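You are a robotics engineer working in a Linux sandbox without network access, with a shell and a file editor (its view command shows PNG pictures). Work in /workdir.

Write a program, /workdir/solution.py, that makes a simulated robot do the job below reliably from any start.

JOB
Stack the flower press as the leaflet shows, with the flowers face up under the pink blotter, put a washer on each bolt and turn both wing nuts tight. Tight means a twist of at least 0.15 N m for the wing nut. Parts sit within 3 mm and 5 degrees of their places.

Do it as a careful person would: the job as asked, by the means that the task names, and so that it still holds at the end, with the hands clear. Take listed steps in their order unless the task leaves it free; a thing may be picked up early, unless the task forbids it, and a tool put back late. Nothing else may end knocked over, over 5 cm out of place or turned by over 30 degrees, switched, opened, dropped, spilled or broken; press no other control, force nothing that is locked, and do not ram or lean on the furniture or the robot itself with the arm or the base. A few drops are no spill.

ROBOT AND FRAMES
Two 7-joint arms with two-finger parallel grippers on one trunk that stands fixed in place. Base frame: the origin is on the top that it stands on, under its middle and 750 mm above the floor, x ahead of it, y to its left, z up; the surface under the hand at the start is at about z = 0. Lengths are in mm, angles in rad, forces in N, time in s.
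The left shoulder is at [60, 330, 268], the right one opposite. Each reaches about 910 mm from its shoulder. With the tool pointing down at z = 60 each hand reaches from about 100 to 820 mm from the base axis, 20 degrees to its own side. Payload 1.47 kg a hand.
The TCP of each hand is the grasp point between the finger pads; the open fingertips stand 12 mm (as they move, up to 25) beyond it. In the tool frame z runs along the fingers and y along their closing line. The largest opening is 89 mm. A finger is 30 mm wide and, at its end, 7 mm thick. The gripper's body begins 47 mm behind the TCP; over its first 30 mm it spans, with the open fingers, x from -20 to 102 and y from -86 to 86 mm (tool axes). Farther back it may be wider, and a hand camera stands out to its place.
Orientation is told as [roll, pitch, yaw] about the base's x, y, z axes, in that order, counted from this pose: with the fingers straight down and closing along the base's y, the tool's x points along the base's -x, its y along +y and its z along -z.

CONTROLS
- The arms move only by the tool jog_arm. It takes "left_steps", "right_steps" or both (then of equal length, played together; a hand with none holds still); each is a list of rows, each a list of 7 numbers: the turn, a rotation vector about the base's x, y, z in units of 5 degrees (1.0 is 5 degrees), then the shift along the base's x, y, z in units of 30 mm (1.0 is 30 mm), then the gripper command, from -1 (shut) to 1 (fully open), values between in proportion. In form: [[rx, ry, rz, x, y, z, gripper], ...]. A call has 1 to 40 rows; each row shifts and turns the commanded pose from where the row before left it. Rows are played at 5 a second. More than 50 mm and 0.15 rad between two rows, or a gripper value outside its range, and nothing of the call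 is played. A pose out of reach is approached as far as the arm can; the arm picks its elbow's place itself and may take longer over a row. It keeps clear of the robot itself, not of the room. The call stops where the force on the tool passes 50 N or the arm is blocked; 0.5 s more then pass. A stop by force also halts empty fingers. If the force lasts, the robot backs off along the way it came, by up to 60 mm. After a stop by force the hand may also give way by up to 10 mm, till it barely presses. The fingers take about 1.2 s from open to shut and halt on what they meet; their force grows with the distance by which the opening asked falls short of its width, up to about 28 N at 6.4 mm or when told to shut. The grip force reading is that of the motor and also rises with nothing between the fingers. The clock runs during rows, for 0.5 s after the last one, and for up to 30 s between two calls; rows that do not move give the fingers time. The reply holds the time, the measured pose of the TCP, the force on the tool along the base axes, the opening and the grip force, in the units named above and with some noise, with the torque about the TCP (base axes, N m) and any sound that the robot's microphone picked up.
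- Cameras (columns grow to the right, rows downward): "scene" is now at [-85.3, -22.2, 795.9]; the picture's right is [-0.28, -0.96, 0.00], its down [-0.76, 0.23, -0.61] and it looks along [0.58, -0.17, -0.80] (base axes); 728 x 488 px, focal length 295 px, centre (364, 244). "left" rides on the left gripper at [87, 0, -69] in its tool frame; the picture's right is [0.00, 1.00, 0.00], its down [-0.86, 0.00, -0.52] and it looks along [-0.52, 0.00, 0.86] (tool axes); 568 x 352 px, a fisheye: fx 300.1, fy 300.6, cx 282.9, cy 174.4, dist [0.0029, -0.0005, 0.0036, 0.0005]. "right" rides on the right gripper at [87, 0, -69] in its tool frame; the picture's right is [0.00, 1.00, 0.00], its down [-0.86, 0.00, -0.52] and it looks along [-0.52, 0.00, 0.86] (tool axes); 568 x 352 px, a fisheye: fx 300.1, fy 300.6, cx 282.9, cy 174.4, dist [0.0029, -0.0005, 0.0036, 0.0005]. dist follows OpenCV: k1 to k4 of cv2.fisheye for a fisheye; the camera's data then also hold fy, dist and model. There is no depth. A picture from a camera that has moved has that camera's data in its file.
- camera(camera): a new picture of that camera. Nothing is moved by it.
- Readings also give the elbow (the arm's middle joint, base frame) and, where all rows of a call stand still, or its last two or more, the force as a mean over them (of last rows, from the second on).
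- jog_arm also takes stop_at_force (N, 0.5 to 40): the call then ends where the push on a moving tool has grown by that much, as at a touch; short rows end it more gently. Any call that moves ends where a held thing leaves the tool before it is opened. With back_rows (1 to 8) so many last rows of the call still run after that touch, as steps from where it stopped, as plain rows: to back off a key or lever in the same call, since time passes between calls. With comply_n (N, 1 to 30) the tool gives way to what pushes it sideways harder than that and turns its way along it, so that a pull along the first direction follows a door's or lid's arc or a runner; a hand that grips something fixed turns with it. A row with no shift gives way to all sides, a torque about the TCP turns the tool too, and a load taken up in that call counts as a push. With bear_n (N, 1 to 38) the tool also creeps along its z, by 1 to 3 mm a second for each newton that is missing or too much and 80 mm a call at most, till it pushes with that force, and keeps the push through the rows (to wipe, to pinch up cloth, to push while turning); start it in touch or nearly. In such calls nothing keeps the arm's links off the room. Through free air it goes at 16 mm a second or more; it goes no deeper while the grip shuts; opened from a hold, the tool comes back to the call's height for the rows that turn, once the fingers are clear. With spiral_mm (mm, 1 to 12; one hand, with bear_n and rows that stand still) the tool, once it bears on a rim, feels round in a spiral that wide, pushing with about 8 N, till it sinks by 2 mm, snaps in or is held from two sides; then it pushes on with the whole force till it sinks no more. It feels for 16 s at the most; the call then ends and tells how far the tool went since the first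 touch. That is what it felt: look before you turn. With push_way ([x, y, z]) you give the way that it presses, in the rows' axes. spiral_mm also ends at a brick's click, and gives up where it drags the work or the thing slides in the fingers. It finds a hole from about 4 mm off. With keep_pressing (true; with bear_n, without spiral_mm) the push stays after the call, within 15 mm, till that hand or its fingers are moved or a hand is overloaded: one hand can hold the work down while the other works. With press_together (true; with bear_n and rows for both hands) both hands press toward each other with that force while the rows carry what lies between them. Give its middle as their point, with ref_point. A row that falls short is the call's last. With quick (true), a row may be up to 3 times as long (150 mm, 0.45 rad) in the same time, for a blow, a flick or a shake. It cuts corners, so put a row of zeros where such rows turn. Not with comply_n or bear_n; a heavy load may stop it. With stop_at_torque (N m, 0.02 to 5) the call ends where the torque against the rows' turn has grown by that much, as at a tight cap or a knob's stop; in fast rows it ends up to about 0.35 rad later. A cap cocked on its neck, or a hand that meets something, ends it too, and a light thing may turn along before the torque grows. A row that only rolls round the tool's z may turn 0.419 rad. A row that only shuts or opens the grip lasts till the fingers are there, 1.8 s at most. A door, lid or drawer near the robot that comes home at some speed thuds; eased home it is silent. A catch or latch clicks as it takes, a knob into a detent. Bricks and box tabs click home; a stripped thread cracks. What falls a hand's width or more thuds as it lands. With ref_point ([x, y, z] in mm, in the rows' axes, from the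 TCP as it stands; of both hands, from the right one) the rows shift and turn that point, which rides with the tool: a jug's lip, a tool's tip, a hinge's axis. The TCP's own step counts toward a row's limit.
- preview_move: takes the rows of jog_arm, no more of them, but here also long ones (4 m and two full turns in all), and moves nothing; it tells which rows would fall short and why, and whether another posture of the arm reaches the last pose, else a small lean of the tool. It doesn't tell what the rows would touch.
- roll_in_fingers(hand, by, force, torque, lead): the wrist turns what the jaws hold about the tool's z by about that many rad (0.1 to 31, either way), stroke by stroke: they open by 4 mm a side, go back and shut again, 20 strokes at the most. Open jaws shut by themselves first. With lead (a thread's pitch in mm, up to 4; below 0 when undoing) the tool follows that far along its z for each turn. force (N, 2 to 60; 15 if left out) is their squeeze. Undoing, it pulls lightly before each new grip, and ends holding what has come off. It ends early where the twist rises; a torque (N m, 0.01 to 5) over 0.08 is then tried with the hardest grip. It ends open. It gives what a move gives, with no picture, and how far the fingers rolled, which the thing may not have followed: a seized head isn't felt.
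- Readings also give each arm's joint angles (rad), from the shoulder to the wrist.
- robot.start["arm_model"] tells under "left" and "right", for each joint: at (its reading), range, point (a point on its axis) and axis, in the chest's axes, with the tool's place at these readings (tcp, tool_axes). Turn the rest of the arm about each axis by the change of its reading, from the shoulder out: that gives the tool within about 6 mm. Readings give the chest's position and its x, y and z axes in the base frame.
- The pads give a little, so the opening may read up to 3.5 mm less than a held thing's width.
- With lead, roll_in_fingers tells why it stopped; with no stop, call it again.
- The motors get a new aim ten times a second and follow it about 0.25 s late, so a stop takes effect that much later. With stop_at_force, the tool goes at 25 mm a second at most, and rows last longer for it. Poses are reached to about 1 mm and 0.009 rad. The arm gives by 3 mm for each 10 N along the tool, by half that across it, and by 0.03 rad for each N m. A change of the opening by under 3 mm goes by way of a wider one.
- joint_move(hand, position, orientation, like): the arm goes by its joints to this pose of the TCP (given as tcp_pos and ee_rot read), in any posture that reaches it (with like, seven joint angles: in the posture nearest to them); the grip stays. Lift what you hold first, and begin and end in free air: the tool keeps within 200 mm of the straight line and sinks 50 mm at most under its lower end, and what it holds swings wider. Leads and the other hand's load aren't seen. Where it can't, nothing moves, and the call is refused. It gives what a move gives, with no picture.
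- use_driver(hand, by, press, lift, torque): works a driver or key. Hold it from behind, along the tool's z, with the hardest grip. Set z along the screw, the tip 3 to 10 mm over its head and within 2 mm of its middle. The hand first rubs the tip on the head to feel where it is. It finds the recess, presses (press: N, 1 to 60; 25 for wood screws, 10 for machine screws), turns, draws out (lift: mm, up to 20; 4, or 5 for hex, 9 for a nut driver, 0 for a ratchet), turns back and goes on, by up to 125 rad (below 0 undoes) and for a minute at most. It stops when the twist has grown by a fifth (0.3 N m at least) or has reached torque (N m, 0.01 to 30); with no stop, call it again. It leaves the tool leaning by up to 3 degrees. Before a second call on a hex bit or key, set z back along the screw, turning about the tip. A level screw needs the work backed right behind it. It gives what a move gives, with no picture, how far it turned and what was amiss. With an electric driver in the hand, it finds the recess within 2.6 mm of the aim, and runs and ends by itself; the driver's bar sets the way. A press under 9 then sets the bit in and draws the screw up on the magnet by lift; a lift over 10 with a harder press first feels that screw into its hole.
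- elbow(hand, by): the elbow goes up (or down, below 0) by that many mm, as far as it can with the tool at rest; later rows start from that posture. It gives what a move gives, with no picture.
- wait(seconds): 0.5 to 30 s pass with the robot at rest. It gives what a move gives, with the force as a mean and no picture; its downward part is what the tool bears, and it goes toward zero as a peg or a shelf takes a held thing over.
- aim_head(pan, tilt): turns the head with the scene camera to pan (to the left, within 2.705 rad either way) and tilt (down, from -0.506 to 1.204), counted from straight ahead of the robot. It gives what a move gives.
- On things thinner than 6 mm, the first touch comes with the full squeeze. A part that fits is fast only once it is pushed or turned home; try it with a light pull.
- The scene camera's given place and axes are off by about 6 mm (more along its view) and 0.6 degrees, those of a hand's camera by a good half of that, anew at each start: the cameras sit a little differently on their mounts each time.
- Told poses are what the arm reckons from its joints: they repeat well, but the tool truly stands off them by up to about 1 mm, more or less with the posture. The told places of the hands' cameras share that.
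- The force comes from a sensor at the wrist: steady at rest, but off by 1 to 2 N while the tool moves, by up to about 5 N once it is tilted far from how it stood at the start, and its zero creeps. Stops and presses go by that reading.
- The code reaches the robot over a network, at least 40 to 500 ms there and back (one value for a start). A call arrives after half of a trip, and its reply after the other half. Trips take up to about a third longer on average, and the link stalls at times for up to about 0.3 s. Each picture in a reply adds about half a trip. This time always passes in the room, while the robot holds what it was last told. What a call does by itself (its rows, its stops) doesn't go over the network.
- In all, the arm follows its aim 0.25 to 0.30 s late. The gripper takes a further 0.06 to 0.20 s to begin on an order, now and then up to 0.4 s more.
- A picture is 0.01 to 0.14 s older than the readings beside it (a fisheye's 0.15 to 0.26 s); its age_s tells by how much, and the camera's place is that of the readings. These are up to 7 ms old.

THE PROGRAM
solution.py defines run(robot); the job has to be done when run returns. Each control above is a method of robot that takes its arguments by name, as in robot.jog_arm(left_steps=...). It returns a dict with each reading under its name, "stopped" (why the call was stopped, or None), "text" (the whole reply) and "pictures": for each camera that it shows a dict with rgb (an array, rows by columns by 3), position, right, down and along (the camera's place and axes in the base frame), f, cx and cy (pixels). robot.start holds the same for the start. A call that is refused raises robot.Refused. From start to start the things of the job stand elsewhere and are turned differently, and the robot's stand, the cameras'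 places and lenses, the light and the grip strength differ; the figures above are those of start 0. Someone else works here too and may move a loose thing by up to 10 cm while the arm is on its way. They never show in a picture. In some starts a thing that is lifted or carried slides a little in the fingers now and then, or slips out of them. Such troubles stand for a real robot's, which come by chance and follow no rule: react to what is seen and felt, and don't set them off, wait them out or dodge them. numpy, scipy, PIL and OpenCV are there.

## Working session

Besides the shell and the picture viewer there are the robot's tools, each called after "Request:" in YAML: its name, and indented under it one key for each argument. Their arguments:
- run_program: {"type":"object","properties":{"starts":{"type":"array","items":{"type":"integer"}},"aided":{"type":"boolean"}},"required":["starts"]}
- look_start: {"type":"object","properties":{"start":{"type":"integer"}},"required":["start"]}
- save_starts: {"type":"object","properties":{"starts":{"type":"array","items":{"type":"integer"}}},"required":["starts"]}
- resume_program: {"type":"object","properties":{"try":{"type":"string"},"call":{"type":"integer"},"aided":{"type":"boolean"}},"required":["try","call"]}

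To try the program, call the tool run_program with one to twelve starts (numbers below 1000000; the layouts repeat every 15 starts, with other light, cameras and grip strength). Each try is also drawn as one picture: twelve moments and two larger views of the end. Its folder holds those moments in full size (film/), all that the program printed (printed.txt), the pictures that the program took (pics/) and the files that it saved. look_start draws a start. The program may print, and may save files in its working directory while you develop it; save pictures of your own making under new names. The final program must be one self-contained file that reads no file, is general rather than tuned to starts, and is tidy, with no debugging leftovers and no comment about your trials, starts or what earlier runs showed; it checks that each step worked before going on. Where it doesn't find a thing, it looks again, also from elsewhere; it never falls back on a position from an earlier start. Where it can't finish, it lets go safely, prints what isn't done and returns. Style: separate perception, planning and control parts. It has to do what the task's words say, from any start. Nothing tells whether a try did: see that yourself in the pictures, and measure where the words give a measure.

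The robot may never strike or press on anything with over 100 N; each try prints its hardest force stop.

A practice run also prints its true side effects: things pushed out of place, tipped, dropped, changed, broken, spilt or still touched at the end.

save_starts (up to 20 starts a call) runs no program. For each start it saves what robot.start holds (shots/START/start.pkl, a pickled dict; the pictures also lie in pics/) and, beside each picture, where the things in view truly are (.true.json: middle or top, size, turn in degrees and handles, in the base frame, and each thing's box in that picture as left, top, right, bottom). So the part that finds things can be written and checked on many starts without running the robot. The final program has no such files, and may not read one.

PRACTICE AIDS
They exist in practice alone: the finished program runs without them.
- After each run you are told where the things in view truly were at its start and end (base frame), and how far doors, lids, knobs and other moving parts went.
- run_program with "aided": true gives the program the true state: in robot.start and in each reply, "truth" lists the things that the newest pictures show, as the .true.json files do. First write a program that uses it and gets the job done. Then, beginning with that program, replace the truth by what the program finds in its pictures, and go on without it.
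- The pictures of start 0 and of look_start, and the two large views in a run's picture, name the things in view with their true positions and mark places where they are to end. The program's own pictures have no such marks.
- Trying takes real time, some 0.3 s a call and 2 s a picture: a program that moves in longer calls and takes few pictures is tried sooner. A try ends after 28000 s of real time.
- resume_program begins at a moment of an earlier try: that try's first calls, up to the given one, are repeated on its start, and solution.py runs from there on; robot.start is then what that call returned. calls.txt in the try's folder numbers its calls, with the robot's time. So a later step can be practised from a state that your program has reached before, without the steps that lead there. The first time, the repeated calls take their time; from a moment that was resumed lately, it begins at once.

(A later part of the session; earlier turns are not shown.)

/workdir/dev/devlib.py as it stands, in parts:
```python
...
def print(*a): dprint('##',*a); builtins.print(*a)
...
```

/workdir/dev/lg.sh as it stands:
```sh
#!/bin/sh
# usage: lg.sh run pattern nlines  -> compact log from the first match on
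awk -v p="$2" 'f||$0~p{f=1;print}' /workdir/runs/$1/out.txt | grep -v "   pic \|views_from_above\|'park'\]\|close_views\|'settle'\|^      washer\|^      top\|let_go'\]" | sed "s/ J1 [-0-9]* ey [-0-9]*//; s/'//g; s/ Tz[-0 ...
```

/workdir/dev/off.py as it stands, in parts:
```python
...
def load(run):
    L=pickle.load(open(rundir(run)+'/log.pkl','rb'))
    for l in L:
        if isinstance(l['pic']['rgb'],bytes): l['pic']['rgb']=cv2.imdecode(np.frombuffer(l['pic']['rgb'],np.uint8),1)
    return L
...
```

Request:
run_program:
  starts: [45,46,47,48,49,50,51,52,53,55,57,58]
  aided: true

```text
start 45: the program ran to its end; ended at 1082 s after 665 calls; force stops 0; side effects: none; picture: runs/018_start45/film.png
truly, at the start (base frame, mm): flower press base middle [344.0, 52.0, 35.0], turned -76.0 degrees; corrugated spacer middle [534.0, -170.0, 18.0], turned 89.0 degrees; flower blotter middle [367.0, 222.0, 18.0], turned 89.0 degrees; plain blotter middle [453.0, 221.0, 18.0], turned 89.0 degrees; corrugated spacer middle [362.0, -168.0, 18.0], turned 89.0 degrees; flower press top middle [448.0, -169.0, 21.0], turned 89.0 degrees; thick washer middle [520.0, -25.0, 17.0], turned 89.0 degrees; thick washer middle [521.0, 75.0, 17.0], turned 89.0 degrees; wing nut middle [554.0, 236.0, 17.0], turned -30.0 degrees; wing nut middle [630.0, 97.0, 9.0], turned 175.0 degrees; press leaflet middle [175.0, 60.0, 133.0], turned 90.0 degrees; pressing board middle [450.0, 26.0, 9.0], turned 89.0 degrees
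truly, at the end (base frame, mm): flower press base middle [418.0, 28.0, 35.0], turned -95.0 degrees; corrugated spacer middle [418.0, 29.0, 36.0], turned 85.0 degrees; flower blotter middle [418.0, 29.0, 28.0], turned 85.0 degrees; plain blotter middle [419.0, 29.0, 32.0], turned 85.0 degrees; corrugated spacer middle [418.0, 29.0, 24.0], turned 85.0 degrees; flower press top middle [418.0, 29.0, 42.0], turned 86.0 degrees; thick washer middle [414.0, -34.0, 49.0], turned 124.0 degrees; thick washer middle [423.0, 91.0, 49.0], turned 51.0 degrees; wing nut middle [423.0, 90.0, 65.0], turned -67.0 degrees; wing nut middle [413.0, -34.0, 65.0], turned 99.0 degrees; press leaflet middle [175.0, 60.0, 133.0], turned 90.0 degrees; pressing board middle [450.0, 26.0, 9.0], turned 89.0 degrees
Trouble with placing the base: TEST the base was let fall.
Trouble with layer 1, the spacer: TEST the spacer was let fall.
Trouble with layer 2, the flower blotter: TEST the flower blotter was let fall.
Trouble with layer 2, the flower blotter: the fingers had no room at the flower blotter.
Trouble with layer 2, the flower blotter: the fingers had no room at the flower blotter.
Trouble with starting the left nut: TEST the nut was let fall.
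The press is stacked and tight.

start 46: the program ran to its end; ended at 960 s after 567 calls; force stops 0; side effects: none; picture: runs/018_start46/film.png
truly, at the start (base frame, mm): flower press base middle [384.0, 58.0, 35.0], turned -150.0 degrees; corrugated spacer middle [536.0, -135.0, 18.0], turned 90.0 degrees; flower blotter middle [364.0, 255.0, 18.0], turned 90.0 degrees; plain blotter middle [450.0, 255.0, 18.0], turned 90.0 degrees; corrugated spacer middle [364.0, -135.0, 18.0], turned 90.0 degrees; flower press top middle [450.0, -135.0, 21.0], turned 90.0 degrees; thick washer middle [520.0, 10.0, 17.0], turned 90.0 degrees; thick washer middle [520.0, 110.0, 17.0], turned 90.0 degrees; wing nut middle [610.0, 34.0, 9.0], turned 139.0 degrees; wing nut middle [297.0, 242.0, 9.0], turned -71.0 degrees; pressing board middle [450.0, 60.0, 9.0], turned 90.0 degrees; press leaflet middle [181.0, -7.0, 133.0], turned 93.0 degrees
truly, at the end (base frame, mm): flower press base middle [418.0, 62.0, 35.0], turned 86.0 degrees; corrugated spacer middle [418.0, 61.0, 36.0], turned 86.0 degrees; flower blotter middle [417.0, 61.0, 28.0], turned 86.0 degrees; plain blotter middle [418.0, 61.0, 32.0], turned 86.0 degrees; corrugated spacer middle [418.0, 61.0, 24.0], turned 86.0 degrees; flower press top middle [417.0, 61.0, 42.0], turned 86.0 degrees; thick washer middle [414.0, 0.0, 49.0], turned 43.0 degrees; thick washer middle [422.0, 124.0, 49.0], turned 121.0 degrees; wing nut middle [414.0, 0.0, 65.0], turned -78.0 degrees; wing nut middle [422.0, 123.0, 65.0], turned 115.0 degrees; pressing board middle [450.0, 60.0, 9.0], turned 90.0 degrees
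Trouble with layer 4, the spacer: TEST the spacer was let fall.
Trouble with layer 4, the spacer: the fingers had no room at the spacer.
Trouble with layer 5, the top: TEST the top was let fall.
Trouble with the left washer: TEST the washer was let fall.
Trouble with the right washer: the bolts are not where they were.
The press is stacked and tight.

start 47: the program ran to its end; ended at 1880 s after 868 calls; force stops 0; side effects: none; picture: runs/018_start47/film.png
truly, at the start (base frame, mm): flower press base middle [412.0, -13.0, 35.0], turned 20.0 degrees; corrugated spacer middle [564.0, -231.0, 18.0], turned 93.0 degrees; flower blotter middle [369.0, 148.0, 18.0], turned 93.0 degrees; plain blotter middle [455.0, 153.0, 18.0], turned 93.0 degrees; corrugated spacer middle [392.0, -241.0, 18.0], turned 93.0 degrees; flower press top middle [478.0, -236.0, 21.0], turned 93.0 degrees; thick washer middle [539.0, -87.0, 17.0], turned 93.0 degrees; thick washer middle [533.0, 13.0, 17.0], turned 93.0 degrees; wing nut middle [552.0, -48.0, 17.0], turned 35.0 degrees; wing nut middle [592.0, 111.0, 10.0], turned -151.0 degrees; press leaflet middle [188.0, -28.0, 133.0], turned 89.0 degrees; pressing board middle [466.0, -42.0, 9.0], turned 93.0 degrees
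truly, at the end (base frame, mm): flower press base middle [435.0, -45.0, 35.0], turned 91.0 degrees; flower blotter middle [436.0, -45.0, 28.0], turned 91.0 degrees; plain blotter middle [435.0, -45.0, 32.0], turned 91.0 degrees; corrugated spacer middle [436.0, -45.0, 24.0], turned 91.0 degrees; flower press top middle [435.0, -45.0, 42.0], turned 91.0 degrees; thick washer middle [437.0, -107.0, 49.0], turned 95.0 degrees; thick washer middle [434.0, 17.0, 49.0], turned 52.0 degrees; wing nut middle [434.0, 17.0, 65.0], turned 7.0 degrees; wing nut middle [469.0, -65.0, 17.0], turned 80.0 degrees; pressing board middle [466.0, -42.0, 9.0], turned 93.0 degrees; press leaflet middle [188.0, -28.0, 133.0], turned 89.0 degrees
Trouble with placing the base: TEST the base was let fall.
Trouble with layer 1, the spacer: TEST the spacer was let fall.
Trouble with layer 1, the spacer: the fingers had no room at the spacer.
Trouble with the right washer: a finger met something on its way to the washer.
Trouble with the right washer: TEST the washer was let fall.
Trouble with starting the left nut: TEST the nut was let fall.
Trouble with starting the right nut: TEST the nut was let fall.
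Trouble with starting the right nut: the fingers had no room at the nut.
Trouble with starting the right nut: the fingers had no room at the nut.
Trouble with starting the right nut: the fingers had no room at the nut.
Trouble with starting the right nut: the fingers had no room at the nut.
Trouble with starting the right nut: the fingers had no room at the nut.
Trouble with starting the right nut: the fingers had no room at the nut.
Trouble with starting the right nut: the fingers had no room at the nut.
Trouble with starting the right nut: the fingers had no room at the nut.
Trouble with starting the right nut: the fingers had no room at the nut.
Trouble with starting the right nut: the fingers had no room at the nut.
Trouble with starting the right nut: the fingers had no room at the nut.
Not done: starting the right nut; tightening the left nut; tightening the right nut; trying the left nut again; the last look.

start 48: the program ran to its end; ended at 1853 s after 856 calls; force stops 0; side effects: none; picture: runs/018_start48/film.png
truly, at the start (base frame, mm): flower press base middle [374.0, -75.0, 35.0], turned -28.0 degrees; corrugated spacer middle [536.0, -235.0, 18.0], turned 90.0 degrees; flower blotter middle [364.0, 155.0, 18.0], turned 90.0 degrees; plain blotter middle [450.0, 155.0, 18.0], turned 90.0 degrees; corrugated spacer middle [364.0, -235.0, 18.0], turned 90.0 degrees; flower press top middle [450.0, -235.0, 21.0], turned 90.0 degrees; thick washer middle [520.0, -90.0, 17.0], turned 90.0 degrees; thick washer middle [520.0, 10.0, 17.0], turned 90.0 degrees; wing nut middle [357.0, 32.0, 17.0], turned -84.0 degrees; wing nut middle [605.0, 15.0, 9.0], turned 111.0 degrees; press leaflet middle [179.0, 41.0, 133.0], turned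 90.0 degrees; pressing board middle [450.0, -40.0, 9.0], turned 90.0 degrees
truly, at the end (base frame, mm): flower press base middle [431.0, -38.0, 35.0], turned 92.0 degrees; corrugated spacer middle [431.0, -38.0, 36.0], turned 91.0 degrees; flower blotter middle [430.0, -38.0, 28.0], turned 92.0 degrees; plain blotter middle [431.0, -38.0, 32.0], turned 92.0 degrees; corrugated spacer middle [430.0, -39.0, 24.0], turned 91.0 degrees; flower press top middle [430.0, -39.0, 42.0], turned 91.0 degrees; thick washer middle [430.0, 24.0, 49.0], turned 133.0 degrees; wing nut middle [357.0, 32.0, 17.0], turned -84.0 degrees; wing nut middle [605.0, 15.0, 9.0], turned 111.0 degrees; pressing board middle [450.0, -40.0, 9.0], turned 90.0 degrees; press leaflet middle [179.0, 41.0, 133.0], turned 90.0 degrees
Trouble with placing the base: TEST the base was let fall.
Trouble with layer 1, the spacer: TEST the spacer was let fall.
Trouble with layer 4, the spacer: TEST the spacer was let fall.
Trouble with layer 5, the top: TEST the top was let fall.
Trouble with the left washer: TEST the washer was let fall.
Trouble with the left washer: the washer has moved.
Trouble with the left washer: the washer has moved.
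Trouble with the left washer: the washer has moved.
Trouble with the left washer: the washer has moved.
Trouble with the right washer: no washer is to be seen.
Trouble with the right washer: the washer is not where it was seen.
Trouble with the right washer: the washer has moved.
Trouble with the right washer: the washer is not where it was seen.
Trouble with the right washer: the washer is not where it was seen.
Trouble with the right washer: the washer is not where it was seen.
Trouble with the right washer: the washer has moved.
Trouble with the right washer: the washer is not where it was seen.
Trouble with the right washer: the washer has moved.
Trouble with the right washer: the washer has moved.
Trouble with the right washer: the washer is not where it was seen.
Trouble with the right washer: the washer has moved.
Not done: the right washer; starting the left nut; starting the right nut; tightening the left nut; tightening the right nut; trying the left nut again; the last look.

start 49: the program ran to its end; ended at 1485 s after 629 calls; force stops 0; side effects: none; picture: runs/018_start49/film.png
truly, at the start (base frame, mm): flower press base middle [595.0, 139.0, 32.0], turned 82.0 degrees; corrugated spacer middle [536.0, -285.0, 18.0], turned 90.0 degrees; flower blotter middle [364.0, 105.0, 18.0], turned 90.0 degrees; plain blotter middle [450.0, 105.0, 18.0], turned 90.0 degrees; corrugated spacer middle [364.0, -285.0, 18.0], turned 90.0 degrees; flower press top middle [450.0, -285.0, 21.0], turned 90.0 degrees; thick washer middle [520.0, -140.0, 17.0], turned 90.0 degrees; thick washer middle [520.0, -40.0, 17.0], turned 90.0 degrees; wing nut middle [613.0, -14.0, 9.0], turned -57.0 degrees; wing nut middle [465.0, -107.0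, 17.0], turned 147.0 degrees; pressing board middle [450.0, -90.0, 9.0], turned 90.0 degrees; press leaflet middle [204.0, 16.0, 133.0], turned 88.0 degrees
truly, at the end (base frame, mm): flower press base middle [380.0, -89.0, 35.0], turned 90.0 degrees; corrugated spacer middle [380.0, -89.0, 36.0], turned 90.0 degrees; flower blotter middle [381.0, -90.0, 28.0], turned 90.0 degrees; plain blotter middle [380.0, -89.0, 32.0], turned 90.0 degrees; corrugated spacer middle [380.0, -90.0, 24.0], turned 90.0 degrees; flower press top middle [380.0, -89.0, 42.0], turned 90.0 degrees; thick washer middle [381.0, -28.0, 49.0], turned 133.0 degrees; thick washer middle [344.0, -66.0, 10.0], turned 28.0 degrees; wing nut middle [613.0, -14.0, 9.0], turned -57.0 degrees; wing nut middle [465.0, -107.0, 17.0], turned 147.0 degrees; pressing board middle [450.0, -90.0, 9.0], turned 90.0 degrees; press leaflet middle [204.0, 16.0, 133.0], turned 88.0 degrees
Trouble with the left washer: TEST the washer was let fall.
Trouble with the right washer: no washer is to be seen.
Trouble with the right washer: no washer is to be seen.
Trouble with the right washer: no washer is to be seen.
Trouble with the right washer: no washer is to be seen.
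Trouble with the right washer: no washer is to be seen.
Trouble with the right washer: no washer is to be seen.
Trouble with the right washer: no washer is to be seen.
Trouble with the right washer: no washer is to be seen.
Trouble with the right washer: no washer is to be seen.
Trouble with the right washer: no washer is to be seen.
Trouble with the right washer: no washer is to be seen.
Trouble with the right washer: no washer is to be seen.
Not done: the right washer; starting the left nut; starting the right nut; tightening the left nut; tightening the right nut; trying the left nut again; the last look.

start 50: the program ran to its end; ended at 741 s after 470 calls; force stops 0; side effects: none; picture: runs/018_start50/film.png
truly, at the start (base frame, mm): flower press base middle [349.0, -12.0, 35.0], turned -76.0 degrees; corrugated spacer middle [536.0, -235.0, 18.0], turned 90.0 degrees; flower blotter middle [364.0, 155.0, 18.0], turned 90.0 degrees; plain blotter middle [450.0, 155.0, 18.0], turned 90.0 degrees; corrugated spacer middle [364.0, -235.0, 18.0], turned 90.0 degrees; flower press top middle [450.0, -235.0, 21.0], turned 90.0 degrees; thick washer middle [520.0, -90.0, 17.0], turned 90.0 degrees; thick washer middle [520.0, 10.0, 17.0], turned 90.0 degrees; wing nut middle [564.0, -51.0, 17.0], turned 122.0 degrees; wing nut middle [623.0, -137.0, 9.0], turned 140.0 degrees; press leaflet middle [184.0, -4.0, 133.0], turned 88.0 degrees; pressing board middle [450.0, -40.0, 9.0], turned 90.0 degrees
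truly, at the end (base frame, mm): flower press base middle [420.0, -40.0, 35.0], turned -91.0 degrees; corrugated spacer middle [420.0, -40.0, 36.0], turned 89.0 degrees; flower blotter middle [420.0, -40.0, 28.0], turned 89.0 degrees; plain blotter middle [420.0, -40.0, 32.0], turned 90.0 degrees; corrugated spacer middle [420.0, -41.0, 24.0], turned 89.0 degrees; flower press top middle [420.0, -40.0, 42.0], turned 90.0 degrees; thick washer middle [419.0, -102.0, 49.0], turned 17.0 degrees; thick washer middle [420.0, 22.0, 49.0], turned 139.0 degrees; wing nut middle [420.0, 22.0, 65.0], turned 8.0 degrees; wing nut middle [419.0, -102.0, 65.0], turned -3.0 degrees; pressing board middle [450.0, -40.0, 9.0], turned 90.0 degrees; press leaflet middle [184.0, -4.0, 133.0], turned 88.0 degrees
Trouble with placing the base: TEST the base was let fall.
The press is stacked and tight.

start 51: the program ran to its end; ended at 1202 s after 657 calls; force stops 0; side effects: none; picture: runs/018_start51/film.png
truly, at the start (base frame, mm): flower press base middle [393.0, -18.0, 35.0], turned -3.0 degrees; corrugated spacer middle [536.0, -237.0, 18.0], turned 89.0 degrees; flower blotter middle [372.0, 156.0, 18.0], turned 89.0 degrees; plain blotter middle [458.0, 154.0, 18.0], turned 89.0 degrees; corrugated spacer middle [364.0, -234.0, 18.0], turned 89.0 degrees; flower press top middle [450.0, -235.0, 21.0], turned 89.0 degrees; thick washer middle [523.0, -92.0, 17.0], turned 89.0 degrees; thick washer middle [525.0, 8.0, 17.0], turned 89.0 degrees; wing nut middle [548.0, 171.0, 17.0], turned 73.0 degrees; wing nut middle [621.0, 71.0, 9.0], turned 86.0 degrees; pressing board middle [454.0, -41.0, 9.0], turned 89.0 degrees; press leaflet middle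 [181.0, 0.0, 133.0], turned 88.0 degrees
truly, at the end (base frame, mm): flower press base middle [425.0, -39.0, 35.0], turned 89.0 degrees; flower blotter middle [426.0, -39.0, 28.0], turned 88.0 degrees; plain blotter middle [425.0, -39.0, 32.0], turned 88.0 degrees; corrugated spacer middle [426.0, -40.0, 24.0], turned 88.0 degrees; flower press top middle [425.0, -40.0, 42.0], turned 88.0 degrees; thick washer middle [523.0, -92.0, 17.0], turned 89.0 degrees; thick washer middle [417.0, 49.0, 10.0], turned 48.0 degrees; wing nut middle [548.0, 171.0, 17.0], turned 73.0 degrees; wing nut middle [621.0, 71.0, 9.0], turned 86.0 degrees; pressing board middle [454.0, -41.0, 9.0], turned 89.0 degrees
Trouble with layer 3, the pink blotter: TEST the pink blotter was let fall.
Trouble with layer 3, the pink blotter: the fingers had no room at the pink blotter.
Trouble with the left washer: TEST the washer was let fall.
Trouble with the left washer: the washer has moved.
Trouble with the left washer: the washer has moved.
Trouble with the left washer: the washer has moved.
Trouble with the left washer: the fingers had no room at the washer.
Trouble with the left washer: the washer has moved.
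Trouble with the left washer: the washer has moved.
Trouble with the left washer: the washer has moved.
Trouble with the left washer: the washer has moved.
Trouble with the left washer: the washer has moved.
Trouble with the left washer: the washer has moved.
Trouble with the left washer: the washer has moved.
Not done: the left washer; the right washer; starting the left nut; starting the right nut; tightening the left nut; tightening the right nut; trying the left nut again; the last look.

start 52: the program ran to its end; ended at 680 s after 430 calls; force stops 0; side effects: none; picture: runs/018_start52/film.png
truly, at the start (base frame, mm): flower press base middle [360.0, -115.0, 34.0], turned -4.0 degrees; corrugated spacer middle [536.0, -235.0, 18.0], turned 90.0 degrees; flower blotter middle [364.0, 155.0, 18.0], turned 90.0 degrees; plain blotter middle [450.0, 155.0, 18.0], turned 90.0 degrees; corrugated spacer middle [364.0, -235.0, 18.0], turned 90.0 degrees; flower press top middle [450.0, -235.0, 21.0], turned 90.0 degrees; thick washer middle [520.0, -90.0, 17.0], turned 90.0 degrees; thick washer middle [520.0, 10.0, 17.0], turned 90.0 degrees; wing nut middle [528.0, 70.0, 17.0], turned 73.0 degrees; wing nut middle [560.0, -120.0, 17.0], turned -70.0 degrees; pressing board middle [450.0, -40.0, 9.0], turned 90.0 degrees; press leaflet middle [175.0, -40.0, 133.0], turned 90.0 degrees
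truly, at the end (base frame, mm): flower press base middle [424.0, -40.0, 35.0], turned 86.0 degrees; corrugated spacer middle [424.0, -40.0, 36.0], turned 86.0 degrees; flower blotter middle [423.0, -40.0, 28.0], turned 86.0 degrees; plain blotter middle [424.0, -39.0, 32.0], turned 86.0 degrees; corrugated spacer middle [423.0, -40.0, 24.0], turned 86.0 degrees; flower press top middle [423.0, -40.0, 42.0], turned 87.0 degrees; thick washer middle [420.0, -102.0, 49.0], turned 118.0 degrees; thick washer middle [428.0, 22.0, 49.0], turned 136.0 degrees; wing nut middle [428.0, 22.0, 65.0], turned -78.0 degrees; wing nut middle [420.0, -102.0, 65.0], turned 177.0 degrees; pressing board middle [450.0, -40.0, 9.0], turned 90.0 degrees; press leaflet middle [175.0, -40.0, 133.0], turned 90.0 degrees
Trouble with layer 1, the spacer: TEST the spacer was let fall.
Trouble with layer 2, the flower blotter: TEST the flower blotter was let fall.
The press is stacked and tight.

start 53: the program ran to its end; ended at 1473 s after 736 calls; force stops 0; side effects: pressed on wally- with the arm or base; picture: runs/018_start53/film.png
truly, at the start (base frame, mm): flower press base middle [425.0, 122.0, 35.0], turned -168.0 degrees; corrugated spacer middle [544.0, -126.0, 18.0], turned 90.0 degrees; flower blotter middle [373.0, 265.0, 18.0], turned 90.0 degrees; plain blotter middle [459.0, 264.0, 18.0], turned 90.0 degrees; corrugated spacer middle [372.0, -125.0, 18.0], turned 90.0 degrees; flower press top middle [458.0, -126.0, 21.0], turned 90.0 degrees; thick washer middle [528.0, 19.0, 17.0], turned 90.0 degrees; thick washer middle [528.0, 119.0, 17.0], turned 90.0 degrees; wing nut middle [265.0, 345.0, 9.0], turned -117.0 degrees; wing nut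 middle [516.0, 208.0, 17.0], turned 127.0 degrees; pressing board middle [458.0, 69.0, 9.0], turned 90.0 degrees; press leaflet middle [189.0, 6.0, 133.0], turned 93.0 degrees
truly, at the end (base frame, mm): flower press base middle [427.0, 67.0, 35.0], turned 88.0 degrees; corrugated spacer middle [426.0, 67.0, 36.0], turned 88.0 degrees; flower blotter middle [426.0, 67.0, 28.0], turned 88.0 degrees; plain blotter middle [426.0, 67.0, 32.0], turned 88.0 degrees; corrugated spacer middle [426.0, 67.0, 24.0], turned 88.0 degrees; flower press top middle [426.0, 68.0, 42.0], turned 87.0 degrees; thick washer middle [424.0, 5.0, 49.0], turned 136.0 degrees; thick washer middle [429.0, 129.0, 49.0], turned 150.0 degrees; wing nut middle [265.0, 345.0, 9.0], turned -117.0 degrees; wing nut middle [429.0, 129.0, 65.0], turned -63.0 degrees; pressing board middle [458.0, 69.0, 9.0], turned 90.0 degrees; press leaflet middle [189.0, 6.0, 133.0], turned 93.0 degrees
ed.
Trouble with starting the right nut: the left hand was stopped in row 9 (left hand): the arm was blocked (upper arm on something outside); the commanded pose is now the measured one.
Trouble with starting the right nut: the left hand was stopped in row 4 (left hand): the arm was blocked (upper arm on something outside); the commanded pose is now the measured one.
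Trouble with starting the right nut: the left hand was stopped in row 9 (left hand): the arm was blocked (upper arm on something outside); the commanded pose is now the measured one.
Trouble with starting the right nut: the left hand was stopped in row 4 (left hand): the arm was blocked (upper arm on something outside); the commanded pose is now the measured one.
Trouble with starting the right nut: the left hand was stopped in row 9 (left hand): the arm was blocked (upper arm on something outside); the commanded pose is now the measured one.
Trouble with starting the right nut: the left hand was stopped in row 4 (left hand): the arm was blocked (upper arm on something outside); the commanded pose is now the measured one.
Trouble with starting the right nut: the left hand was stopped in row 1 (left hand): the arm was blocked (upper arm on something outside); the commanded pose is now the measured one.
Trouble with starting the right nut: the left hand was stopped in row 9 (left hand): the arm was blocked (upper arm on something outside); the commanded pose is now the measured one.
Trouble with starting the right nut: the left hand was stopped in row 4 (left hand): the arm was blocked (upper arm on something outside); the commanded pose is now the measured one.
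Trouble with starting the right nut: the left hand was stopped in row 9 (left hand): the arm was blocked (upper arm on something outside); the commanded pose is now the measured one.
Trouble with starting the right nut: the left hand was stopped in row 4 (left hand): the arm was blocked (upper arm on something outside); the commanded pose is now the measured one.
Trouble with starting the right nut: the left hand was stopped in row 9 (left hand): the arm was blocked (upper arm on something outside); the commanded pose is now the measured one.
The hands are not at rest: the left hand was stopped in row 4 (left hand): the arm was blocked (upper arm on something outside); the commanded pose is now the measured one.
Not done: starting the right nut; tightening the left nut; tightening the right nut; trying the left nut again; the last look.

start 55: the program ran to its end; ended at 1703 s after 955 calls; force stops 0; side effects: none; picture: runs/018_start55/film.png
truly, at the start (base frame, mm): flower press base middle [427.0, 49.0, 35.0], turned 11.0 degrees; corrugated spacer middle [562.0, -107.0, 18.0], turned 92.0 degrees; flower blotter middle [374.0, 276.0, 18.0], turned 92.0 degrees; plain blotter middle [460.0, 279.0, 18.0], turned 92.0 degrees; corrugated spacer middle [390.0, -114.0, 18.0], turned 92.0 degrees; flower press top middle [476.0, -110.0, 21.0], turned 92.0 degrees; thick washer middle [540.0, 37.0, 17.0], turned 92.0 degrees; thick washer middle [536.0, 137.0, 17.0], turned 92.0 degrees; wing nut middle [380.0, 142.0, 17.0], turned -29.0 degrees; wing nut middle [306.0, 44.0, 9.0], turned 73.0 degrees; press leaflet middle [173.0, 23.0, 133.0], turned 92.0 degrees; pressing board middle [468.0, 84.0, 9.0], turned 92.0 degrees
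truly, at the end (base frame, mm): flower press base middle [448.0, 84.0, 35.0], turned -91.0 degrees; corrugated spacer middle [448.0, 83.0, 36.0], turned 89.0 degrees; flower blotter middle [448.0, 84.0, 28.0], turned 89.0 degrees; plain blotter middle [448.0, 85.0, 32.0], turned 89.0 degrees; corrugated spacer middle [448.0, 84.0, 24.0], turned 89.0 degrees; flower press top middle [448.0, 84.0, 42.0], turned 88.0 degrees; thick washer middle [447.0, 22.0, 49.0], turned 52.0 degrees; thick washer middle [450.0, 146.0, 49.0], turned 85.0 degrees; wing nut middle [450.0, 146.0, 65.0], turned -61.0 degrees; wing nut middle [447.0, 22.0, 65.0], turned 7.0 degrees; pressing board middle [468.0, 84.0, 9.0], turned 92.0 degrees; press leaflet middle [173.0, 23.0, 133.0], turned 92.0 degrees
Trouble with placing the base: the base slipped out of the fingers.
Trouble with placing the base: the base is not where it was seen.
Trouble with layer 4, the spacer: TEST the spacer was let fall.
Trouble with layer 5, the top: the top is not where it was seen.
Trouble with starting the right nut: the nut slipped out of the fingers.
Trouble with starting the right nut: the fingers had no room at the nut.
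Trouble with starting the right nut: the fingers had no room at the nut.
Trouble with starting the right nut: the nut slipped out of the fingers.
Trouble with starting the right nut: the fingers had no room at the nut.
Trouble with starting the right nut: the fingers had no room at the nut.
Trouble with starting the right nut: a finger met something on its way to the nut.
Trouble with starting the right nut: a finger met something on its way to the nut.
Trouble with starting the right nut: the fingers missed the nut.
Letting go: the left hand was stopped in row 3 (left hand): the held thing left the tool; the commanded pose is now the measured one.
The press is stacked and tight.

start 57: the program ran to its end; ended at 782 s after 478 calls; force stops 0; side effects: none; picture: runs/018_start57/film.png
truly, at the start (base frame, mm): flower press base middle [414.0, 131.0, 35.0], turned 52.0 degrees; corrugated spacer middle [566.0, -87.0, 18.0], turned 94.0 degrees; flower blotter middle [370.0, 291.0, 18.0], turned 94.0 degrees; plain blotter middle [456.0, 297.0, 18.0], turned 94.0 degrees; corrugated spacer middle [394.0, -98.0, 18.0], turned 94.0 degrees; flower press top middle [480.0, -93.0, 21.0], turned 94.0 degrees; thick washer middle [541.0, 56.0, 17.0], turned 94.0 degrees; thick washer middle [535.0, 156.0, 17.0], turned 94.0 degrees; wing nut middle [496.0, 15.0, 17.0], turned 82.0 degrees; wing nut middle [565.0, 268.0, 17.0], turned 57.0 degrees; press leaflet middle [179.0, -1.0, 133.0], turned 93.0 degrees; pressing board middle [468.0, 102.0, 9.0], turned 94.0 degrees
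truly, at the end (base frame, mm): flower press base middle [415.0, 98.0, 35.0], turned -88.0 degrees; corrugated spacer middle [414.0, 98.0, 36.0], turned 92.0 degrees; flower blotter middle [415.0, 99.0, 28.0], turned 92.0 degrees; plain blotter middle [415.0, 99.0, 32.0], turned 92.0 degrees; corrugated spacer middle [415.0, 98.0, 24.0], turned 92.0 degrees; flower press top middle [415.0, 98.0, 42.0], turned 92.0 degrees; thick washer middle [417.0, 36.0, 49.0], turned 71.0 degrees; thick washer middle [413.0, 160.0, 49.0], turned 53.0 degrees; wing nut middle [413.0, 160.0, 65.0], turned -64.0 degrees; wing nut middle [417.0, 36.0, 65.0], turned 11.0 degrees; pressing board middle [468.0, 102.0, 9.0], turned 94.0 degrees
Trouble with the left washer: TEST the washer was let fall.
Trouble with starting the right nut: the left hand was stopped in row 6 (left hand): the held thing left the tool; the commanded pose is now the measured one.
Letting go: the nut slipped out of the fingers.
The press is stacked and tight.

start 58: the program ran to its end; ended at 832 s after 466 calls; force stops 0; side effects: none; picture: runs/018_start58/film.png
truly, at the start (base frame, mm): flower press base middle [415.0, 10.0, 35.0], turned 90.0 degrees; corrugated spacer middle [536.0, -185.0, 18.0], turned 90.0 degrees; flower blotter middle [364.0, 205.0, 18.0], turned 90.0 degrees; plain blotter middle [450.0, 205.0, 18.0], turned 90.0 degrees; corrugated spacer middle [364.0, -185.0, 18.0], turned 90.0 degrees; flower press top middle [450.0, -185.0, 21.0], turned 90.0 degrees; thick washer middle [520.0, -40.0, 17.0], turned 90.0 degrees; thick washer middle [520.0, 60.0, 17.0], turned 90.0 degrees; wing nut middle [317.0, 17.0, 12.0], turned -155.0 degrees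; wing nut middle [474.0, 60.0, 17.0], turned -133.0 degrees; press leaflet middle [178.0, -7.0, 133.0], turned 89.0 degrees; pressing board middle [450.0, 10.0, 9.0], turned 90.0 degrees
truly, at the end (base frame, mm): flower press base middle [395.0, 10.0, 35.0], turned 89.0 degrees; corrugated spacer middle [395.0, 9.0, 36.0], turned 89.0 degrees; flower blotter middle [394.0, 9.0, 28.0], turned 88.0 degrees; plain blotter middle [395.0, 10.0, 32.0], turned 89.0 degrees; corrugated spacer middle [394.0, 9.0, 24.0], turned 88.0 degrees; flower press top middle [395.0, 9.0, 42.0], turned 88.0 degrees; thick washer middle [393.0, -53.0, 49.0], turned 39.0 degrees; thick washer middle [395.0, 72.0, 49.0], turned 141.0 degrees; wing nut middle [396.0, 72.0, 65.0], turned 108.0 degrees; wing nut middle [393.0, -52.0, 65.0], turned 96.0 degrees; pressing board middle [450.0, 10.0, 9.0], turned 90.0 degrees
Trouble with starting the left nut: the nut has moved.
The press is stacked and tight.
```

```bash
cd /workdir; dev/lg.sh 018_start53 "starting the right nut" 16 200; grep -n "blocked" runs/018_start53/out.txt | head -3 | cut -c1-260; grep -n -B6 -m1 "blocked" runs/018_start53/out.txt | cut -c1-200; grep "^##" runs/018_start53/out.txt | head -8 | cut -c1-200
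```

```text
===== starting the right nut t 1242.7 real 1720
## Trouble with starting the right nut: the left hand was STOP 9 (left hand): the arm was blocked (upper arm on something outside); the commanded pose is now the measured one.
## Trouble with starting the right nut: the left hand was STOP 4 (left hand): the arm was blocked (upper arm on something outside); the commanded pose is now the measured one.
 > fit_seated_nut #194 (430.2 129.9 55.2 | 0.0 -0.0 117.2)
 > fit_seated_nut #195 None
 > read_press #195 PRESS (428.1 67.7 8.0 | 0.0 0.0 87.5) L5 w[-1, 1] n[1] s0.93
 > read_scene #196 mat (459.9 68.4 -0.0 | -0.0 -0.0 -0.0) leaf (282.8 2.0 0.0 | -0.0 -27.0 3.0)
      PRESS (428.1 67.7 8.0 | 0.0 0.0 87.5) L5 w[-1, 1] n[1] s0.93
      nut (272.0 332.2 7.0 | 0.0 0.0 60.0) s0.88
## Trouble with starting the right nut: the left hand was STOP 9 (left hand): the arm was blocked (upper arm on something outside); the commanded pose is now the measured one.
## Trouble with starting the right nut: the left hand was STOP 4 (left hand): the arm was blocked (upper arm on something outside); the commanded pose is now the measured one.
 > fit_seated_nut #198 (430.6 129.6 56.1 | 0.0 0.0 117.2)
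 > fit_seated_nut #199 None
 > read_press #199 PRESS (428.0 67.8 8.0 | 0.0 0.0 87.5) L5 w[-1, 1] n[1] s0.90
 > read_scene #200 mat (460.0 68.2 -0.0 | -0.0 -0.0 0.0) leaf (282.9 2.0 0.0 | -0.0 -27.0 3.0)
      PRESS (428.0 67.8 8.0 | 0.0 0.0 87.5) L5 w[-1, 1] n[1] s0.90
856:   . 1251 l n11 (281.2 368.8 131.9 | 0.4 -0.4 179.9) w0.0/0.0 F[0.7, 0.1, -0.4] Tz0.00 J1 13 ey 395 ['travel', 'close_views']  stopped in row 9 (left hand): the arm was blocked (upper arm on something outside); the co ['the left upper arm leant on somethin
857:## Trouble with starting the right nut: the left hand was stopped in row 9 (left hand): the arm was blocked (upper arm on something outside); the commanded pose is now the measured one.
858:   . 1254 l n4 (291.7 370.1 185.2 | 0.2 -1.1 -179.9) w0.0/0.0 F[0.7, 0.1, -0.4] Tz0.01 J1 14 ey 398 ['lift', 'park']  stopped in row 4 (left hand): the arm was blocked (upper arm on something outside); the co ['the left upper arm leant on something, up to 
850-   pic 184 left ['close_views', 'see_press']
851- > fit_seated_nut #191 (430.6 129.8 56.0 | 0.0 0.0 117.1) cpu 0.4
852- > fit_seated_nut #192 None cpu 0.0
853- > read_press #192 PRESS (428.1 68.0 8.0 | 0.0 0.0 87.5) L5 w[-1, 1] n[1] s0.89 cpu 0.7
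854-===== starting the right nut t 1242.7 real 1720
855-   . 1245 l n3 (422.7 17.6 209.6 | 0.0 -0.1 179.5) w0.0/0.0 F[0.2, 0.0, -0.5] Tz-0.01 J1 35 ey 287 ['lift', 'park']   
856:   . 1251 l n11 (281.2 368.8 131.9 | 0.4 -0.4 179.9) w0.0/0.0 F[0.7, 0.1, -0.4] Tz0.00 J1 13 ey 395 ['travel', 'close_views']  stopped in row 9 (left hand): the arm was blocked (upper arm on somet
## Trouble with layer 5, the top: TEST the top was let fall.
## Trouble with layer 5, the top: the fingers missed the top.
## Trouble with layer 5, the top: the fingers missed the top.
## Trouble with layer 5, the top: the fingers missed the top.
## Trouble with layer 5, the top: the fingers missed the top.
## Trouble with layer 5, the top: the fingers had no room at the top.
## Trouble with layer 5, the top: the fingers had no room at the top.
## Trouble with starting the left nut: the nut has moved.
```

View /workdir/runs/018_start53/film.png

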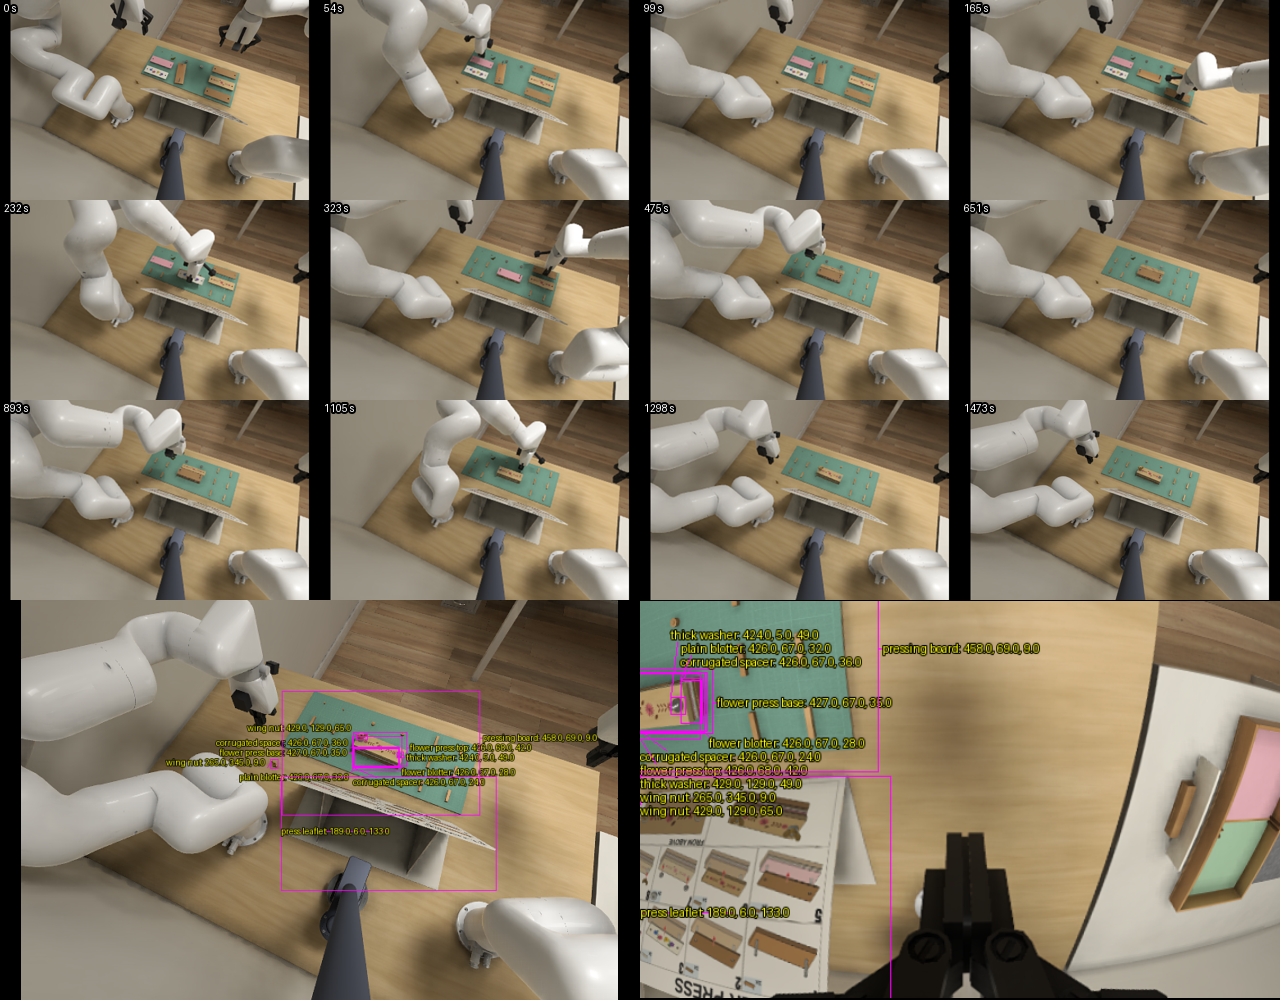

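```bash
cd /workdir; ls runs/018_start53/; sed -n 856,858p runs/018_start53/out.txt | cut -c180-420; tail -3 runs/018_start53/calls.txt | cut -c1-300; ls dev; python - <<'EOF'
import pickle,numpy as np,glob
s=pickle.load(open(sorted(glob.glob('shots/*/start.pkl'))[0],'rb'))
m=s['arm_model']['left']
for k,v in m.items():
    print(k, v if k!='joints' else '')
    if k=='joints':
        for j in v: print('  ',j)
EOF
```

```text
calls.pkl
calls.txt
film
film.png
log.pkl
out.txt
pics
printed.txt
solution.py
pper arm on something outside); the co ['the left upper arm leant on something, up to 72 N', 'hardest press of base, trunk or arm so far: 70 N', 'stops so far: 1']
d one.
on something outside); the co ['the left upper arm leant on something, up to 60 N', 'hardest press of base, trunk or arm so far: 70 N', 'stops so far: 2']
734 1466.9 s joint_move
735 1470.2 s jog_arm
736 1472.9 s jog_arm
arm.py
arm2.py
arm3.py
ba1.py
ba1b.py
ba2.py
carve.py
data.py
devlib.py
drop.py
e3.py
e4.py
e5.py
e6.py
e7.py
e8.py
explore1.py
explore2.py
geo.py
gs.sh
lg.sh
mk.sh
mont.py
off.py
slides.py
t1.py
t10.py
t11.py
t12.py
t13.py
t14.py
t15.py
t16.py
t17.py
t18.py
t2.py
t3.py
t4.py
t5.py
t6.py
t7.py
t8.py
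t9.py
tr.sh
x004.pkl
xlib.py
at [1.35036, -0.58189, -1.11439, 2.13297, -0.5332, 1.32785, -2.68973]
range [[-3.05433, 3.05433], [-2.02458, 2.05949], [-3.05433, 3.05433], [-0.05236, 3.15905], [-3.05433, 3.05433], [-1.65806, 3.10669], [-3.05433, 3.05433]]
point [[60.0, 330.0, 0.0], [60.0, 330.0, 0.0], [24.8, 487.1, 244.8], [75.0, 478.6, 257.5], [405.7, 361.9, 240.0], [405.7, 361.9, 240.0], [474.1, 328.7, 143.0]]
axis [[0.0, 0.0, -1.0], [0.9758, 0.2187, 0.0], [0.1202, -0.5363, -0.8354], [0.2661, 0.8281, -0.4933], [-0.8733, 0.4238, 0.2403], [0.4365, 0.8997, 0.0], [-0.0002, 0.0001, 1.0]]
slides [False, False, False, False, False, False, False]
tcp [474.2, 328.7, -6.8]
tool_axes [[-1.0, 0.0, -0.0002], [0.0, 1.0, -0.0001], [0.0002, -0.0001, -1.0]]
```

```bash
cd /workdir; cat dev/arm.py; echo ------; cat dev/arm3.py | head -40; python - <<'EOF'
import pickle,glob,numpy as np
for f in sorted(glob.glob('shots/*/start.pkl'),key=lambda f:int(f.split('/')[1]))[:15]:
    s=pickle.load(open(f,'rb'))
    print(f.split('/')[1],np.round(s['left_elbow']),np.round(np.degrees(s['left_joint angles'])),np.round(s['right_elbow']),np.round(np.degrees(s['right_joint angles'])), s['arm_model']['left']['point'][0], s['chest position'])
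EOF
```

```text
exec(open('/workdir/dev/off.py').read())
ST=pickle.load(open('/workdir/shots/0/start.pkl','rb'))
class Arm:
    def __init__(s,name,q=None):
        m=ST['arm_model'][name]; s.side=1 if name=='left' else -1
        s.at=np.array(m['at']); s.p=np.array(m['point'])+[0,0,268]; s.a=unit(np.array(m['axis'])); s.T0=frame(*(np.array(m['tcp'])+[0,0,268])); s.rng=np.array(m['range']); s.q=s.at.copy() if q is None else np.radians(q)
    def fk(s,q):
        T=np.eye(4); ps=[];ax=[]
        for i in range(7):
            ps.append(carry(T,s.p[i])); ax.append(T[:3,:3]@s.a[i])
            R=np.eye(4); R[:3,:3]=cv2.Rodrigues(s.a[i]*(q[i]-s.at[i]))[0]; R[:3,3]=s.p[i]-R[:3,:3]@s.p[i]; T=T@R
        return T@s.T0,np.array(ps),np.array(ax)
    def step(s,G):
        for _ in range(4):
            T,ps,ax=s.fk(s.q); J=np.vstack([np.cross(ax,T[:3,3]-ps).T/1000,ax.T])
            e=np.r_[(G[:3,3]-T[:3,3])/1000,Rotation.from_matrix(G[:3,:3]@T[:3,:3].T).as_rotvec()]
            s.q=s.q+J.T@np.linalg.solve(J@J.T+1e-5*np.eye(6),e)
    def co(s,p):
        r=Rotation.from_matrix(p[:3,:3]).as_euler('xyz'); m=middle_yaw(s.side,p); return np.r_[p[:3,3],r[:2],m+wrap(r[2]-m)]
    def move(s,G,a=None):
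        a=s.co(s.fk(s.q)[0]) if a is None else a; b=s.co(G); out=[]
        for t in np.linspace(0,1,30)[1:]: s.step(frame(*(a+(b-a)*t))); out.append(np.r_[np.degrees(s.q),s.fk(s.q)[1][3]])
        return np.array(out)
def eye_at(x,y,z,pitch,yaw): return frame(x,y,z,pitch=np.radians(pitch),yaw=yaw)@frame(87,0,-69)
R=np.radians
if __name__=='__main__':
    A=Arm('left',[76,-45,-48,124,-32,90,-143]); a=np.array([412,297,319,0,0,0.])
    for i,p in enumerate((frame(520,330,240,yaw=R(180)),eye_at(500,290,320,25,np.pi),frame(364,300,100,yaw=R(270)),frame(364,300,100,yaw=R(180)),frame(364,300,100,yaw=R(90)),frame(270,345,100,yaw=R(90)),frame(270,345,100,yaw=R(180)),frame(270,345,100,yaw=R(270)),frame(430,160,100,yaw=R(90)),frame(430,160,70,pitch=R(60),yaw=R(90)),frame(520,330,240,yaw=R(180)))):
        print(i,np.round(A.move(p,a if i==0 else None)[-1]).astype(int).tolist())
------
exec(open('/workdir/dev/arm2.py').read().split("park=frame")[0])
for park in (frame(360,340,300,yaw=np.pi),frame(400,340,300,yaw=np.pi)):
  for j1 in (25,35):
    q=posture(park,j1); A=Arm('left'); print('nominal',np.round(np.degrees(q)).tolist(),np.round(A.fk(q)[1][3]))
    for x in (375,435,475):
      for y in (-20,60,174):
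        A.q=q.copy(); p=frame(x,y,36,pitch=R(60),yaw=R(90))
        o=np.vstack([A.move(frame(x,y,140,yaw=R(90))),A.move(shifted(p,dz=100)),A.move(p)]); e=o[-1]
        o=np.vstack([o,A.move(shifted(p,dz=100)),A.move(frame(x,y,140,yaw=R(90))),A.move(park)])
        if x==435 or j1==25 and park[0,3]<380: print('  ',x,y,'minJ1 %d maxY %d'%(o[:,0].min(),o[:,8].max()),np.round(e).astype(int).tolist(),'back',np.round(o[-1,:3]).astype(int).tolist())
0 [ 75. 479. 526.] [  77.  -33.  -64.  122.  -30.   76. -154.] [ 145. -466.  519.] [ -77.   32.   93.  107.  -32.   77. -156.] [60.0, 330.0, 0.0] [-0.2, -0.0, 268.1]
1 [ 18. 381. 558.] [  38.  -22.  -16.  125.   -6.   76. -156.] [  33. -374.  561.] [  47.  -20.  -11.  120.   -4.   80. -142.] [60.0, 330.0, 0.0] [-0.0, -0.1, 268.0]
2 [ 99. 310. 562.] [  22.   -2.    5.  114.    0.   68. -153.] [  83. -449.  540.] [  82.  -30.  -48.  120.  -22.   81. -139.] [60.0, 330.0, 0.0] [0.0, 0.0, 267.9]
3 [ 58. 348. 565.] [  40.  -12.  -14.  120.   -3.   73. -152.] [  37. -515.  500.] [  72.  -46.  -42.  129.  -29.   89. -139.] [60.0, 330.0, 0.0] [0.1, 0.0, 268.0]
4 [ 22. 378. 559.] [  38.  -21.  -16.  124.   -6.   76. -156.] [  82. -451.  539.] [  81.  -30.  -52.  130.  -24.   71. -138.] [60.0, 330.0, 0.0] [-0.1, 0.2, 267.8]
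5 [ 39. 357. 564.] [  43.  -17.   -6.  113.   -2.   84. -143.] [  69. -474.  528.] [  78.  -35.  -46.  123.  -25.   84. -139.] [60.0, 330.0, 0.0] [-0.1, 0.1, 268.1]
6 [ 35. 421. 550.] [  62.  -27.  -24.  124.  -11.   82. -138.] [  64. -481.  524.] [  77.  -37.  -45.  125.  -25.   84. -138.] [60.0, 330.0, 0.0] [-0.1, 0.0, 268.0]
7 [ 95. 378. 560.] [  80.  -14.  -54.  121.  -12.   68. -149.] [  10. -477.  522.] [  63.  -40.  -25.  127.  -16.   91. -137.] [60.0, 330.0, 0.0] [-0.1, -0.1, 268.2]
8 [ 16. 526. 488.] [  68.  -50.  -40.  122.  -30.   98. -146.] [ 176. -273.  536.] [  17.   16.   23.   85.   -6.   80. -140.] [60.0, 330.0, 0.0] [-0.0, 0.1, 268.0]
9 [ 77. 508. 506.] [  83.  -43.  -45.  119.  -29.   94. -135.] [  76. -343.  565.] [  53.   -9.  -23.  116.   -4.   73. -149.] [60.0, 330.0, 0.0] [0.1, -0.0, 267.9]
10 [ 37. 496. 514.] [  70.  -41.  -42.  132.  -27.   82. -141.] [  29. -195.  531.] [-61. -34.  48. 126.  25.  79. 157.] [60.0, 330.0, 0.0] [-0.0, 0.2, 268.2]
11 [ 49. 355. 564.] [  48.  -15.   -9.  114.   -3.   81. -141.] [  72. -472.  529.] [  79.  -35.  -47.  125.  -25.   81. -138.] [60.0, 330.0, 0.0] [0.1, 0.1, 268.1]
12 [ 41. 545. 473.] [  74.  -52.  -53.  129.  -39.   89. -145.] [  53. -334.  566.] [  38.  -12.    1.  115.    0.   77. -141.] [60.0, 330.0, 0.0] [0.1, 0.0, 268.0]
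13 [ 49. 356. 564.] [  39.  -15.  -14.  124.   -4.   70. -153.] [  29. -421.  550.] [  59.  -28.  -22.  123.  -10.   83. -139.] [60.0, 330.0, 0.0] [-0.2, -0.1, 268.0]
14 [ 48. 392. 559.] [  61.  -21.  -22.  123.   -8.   77. -138.] [  24. -530.  485.] [  70.  -50.  -40.  131.  -30.   92. -139.] [60.0, 330.0, 0.0] [0.0, -0.2, 268.1]
```

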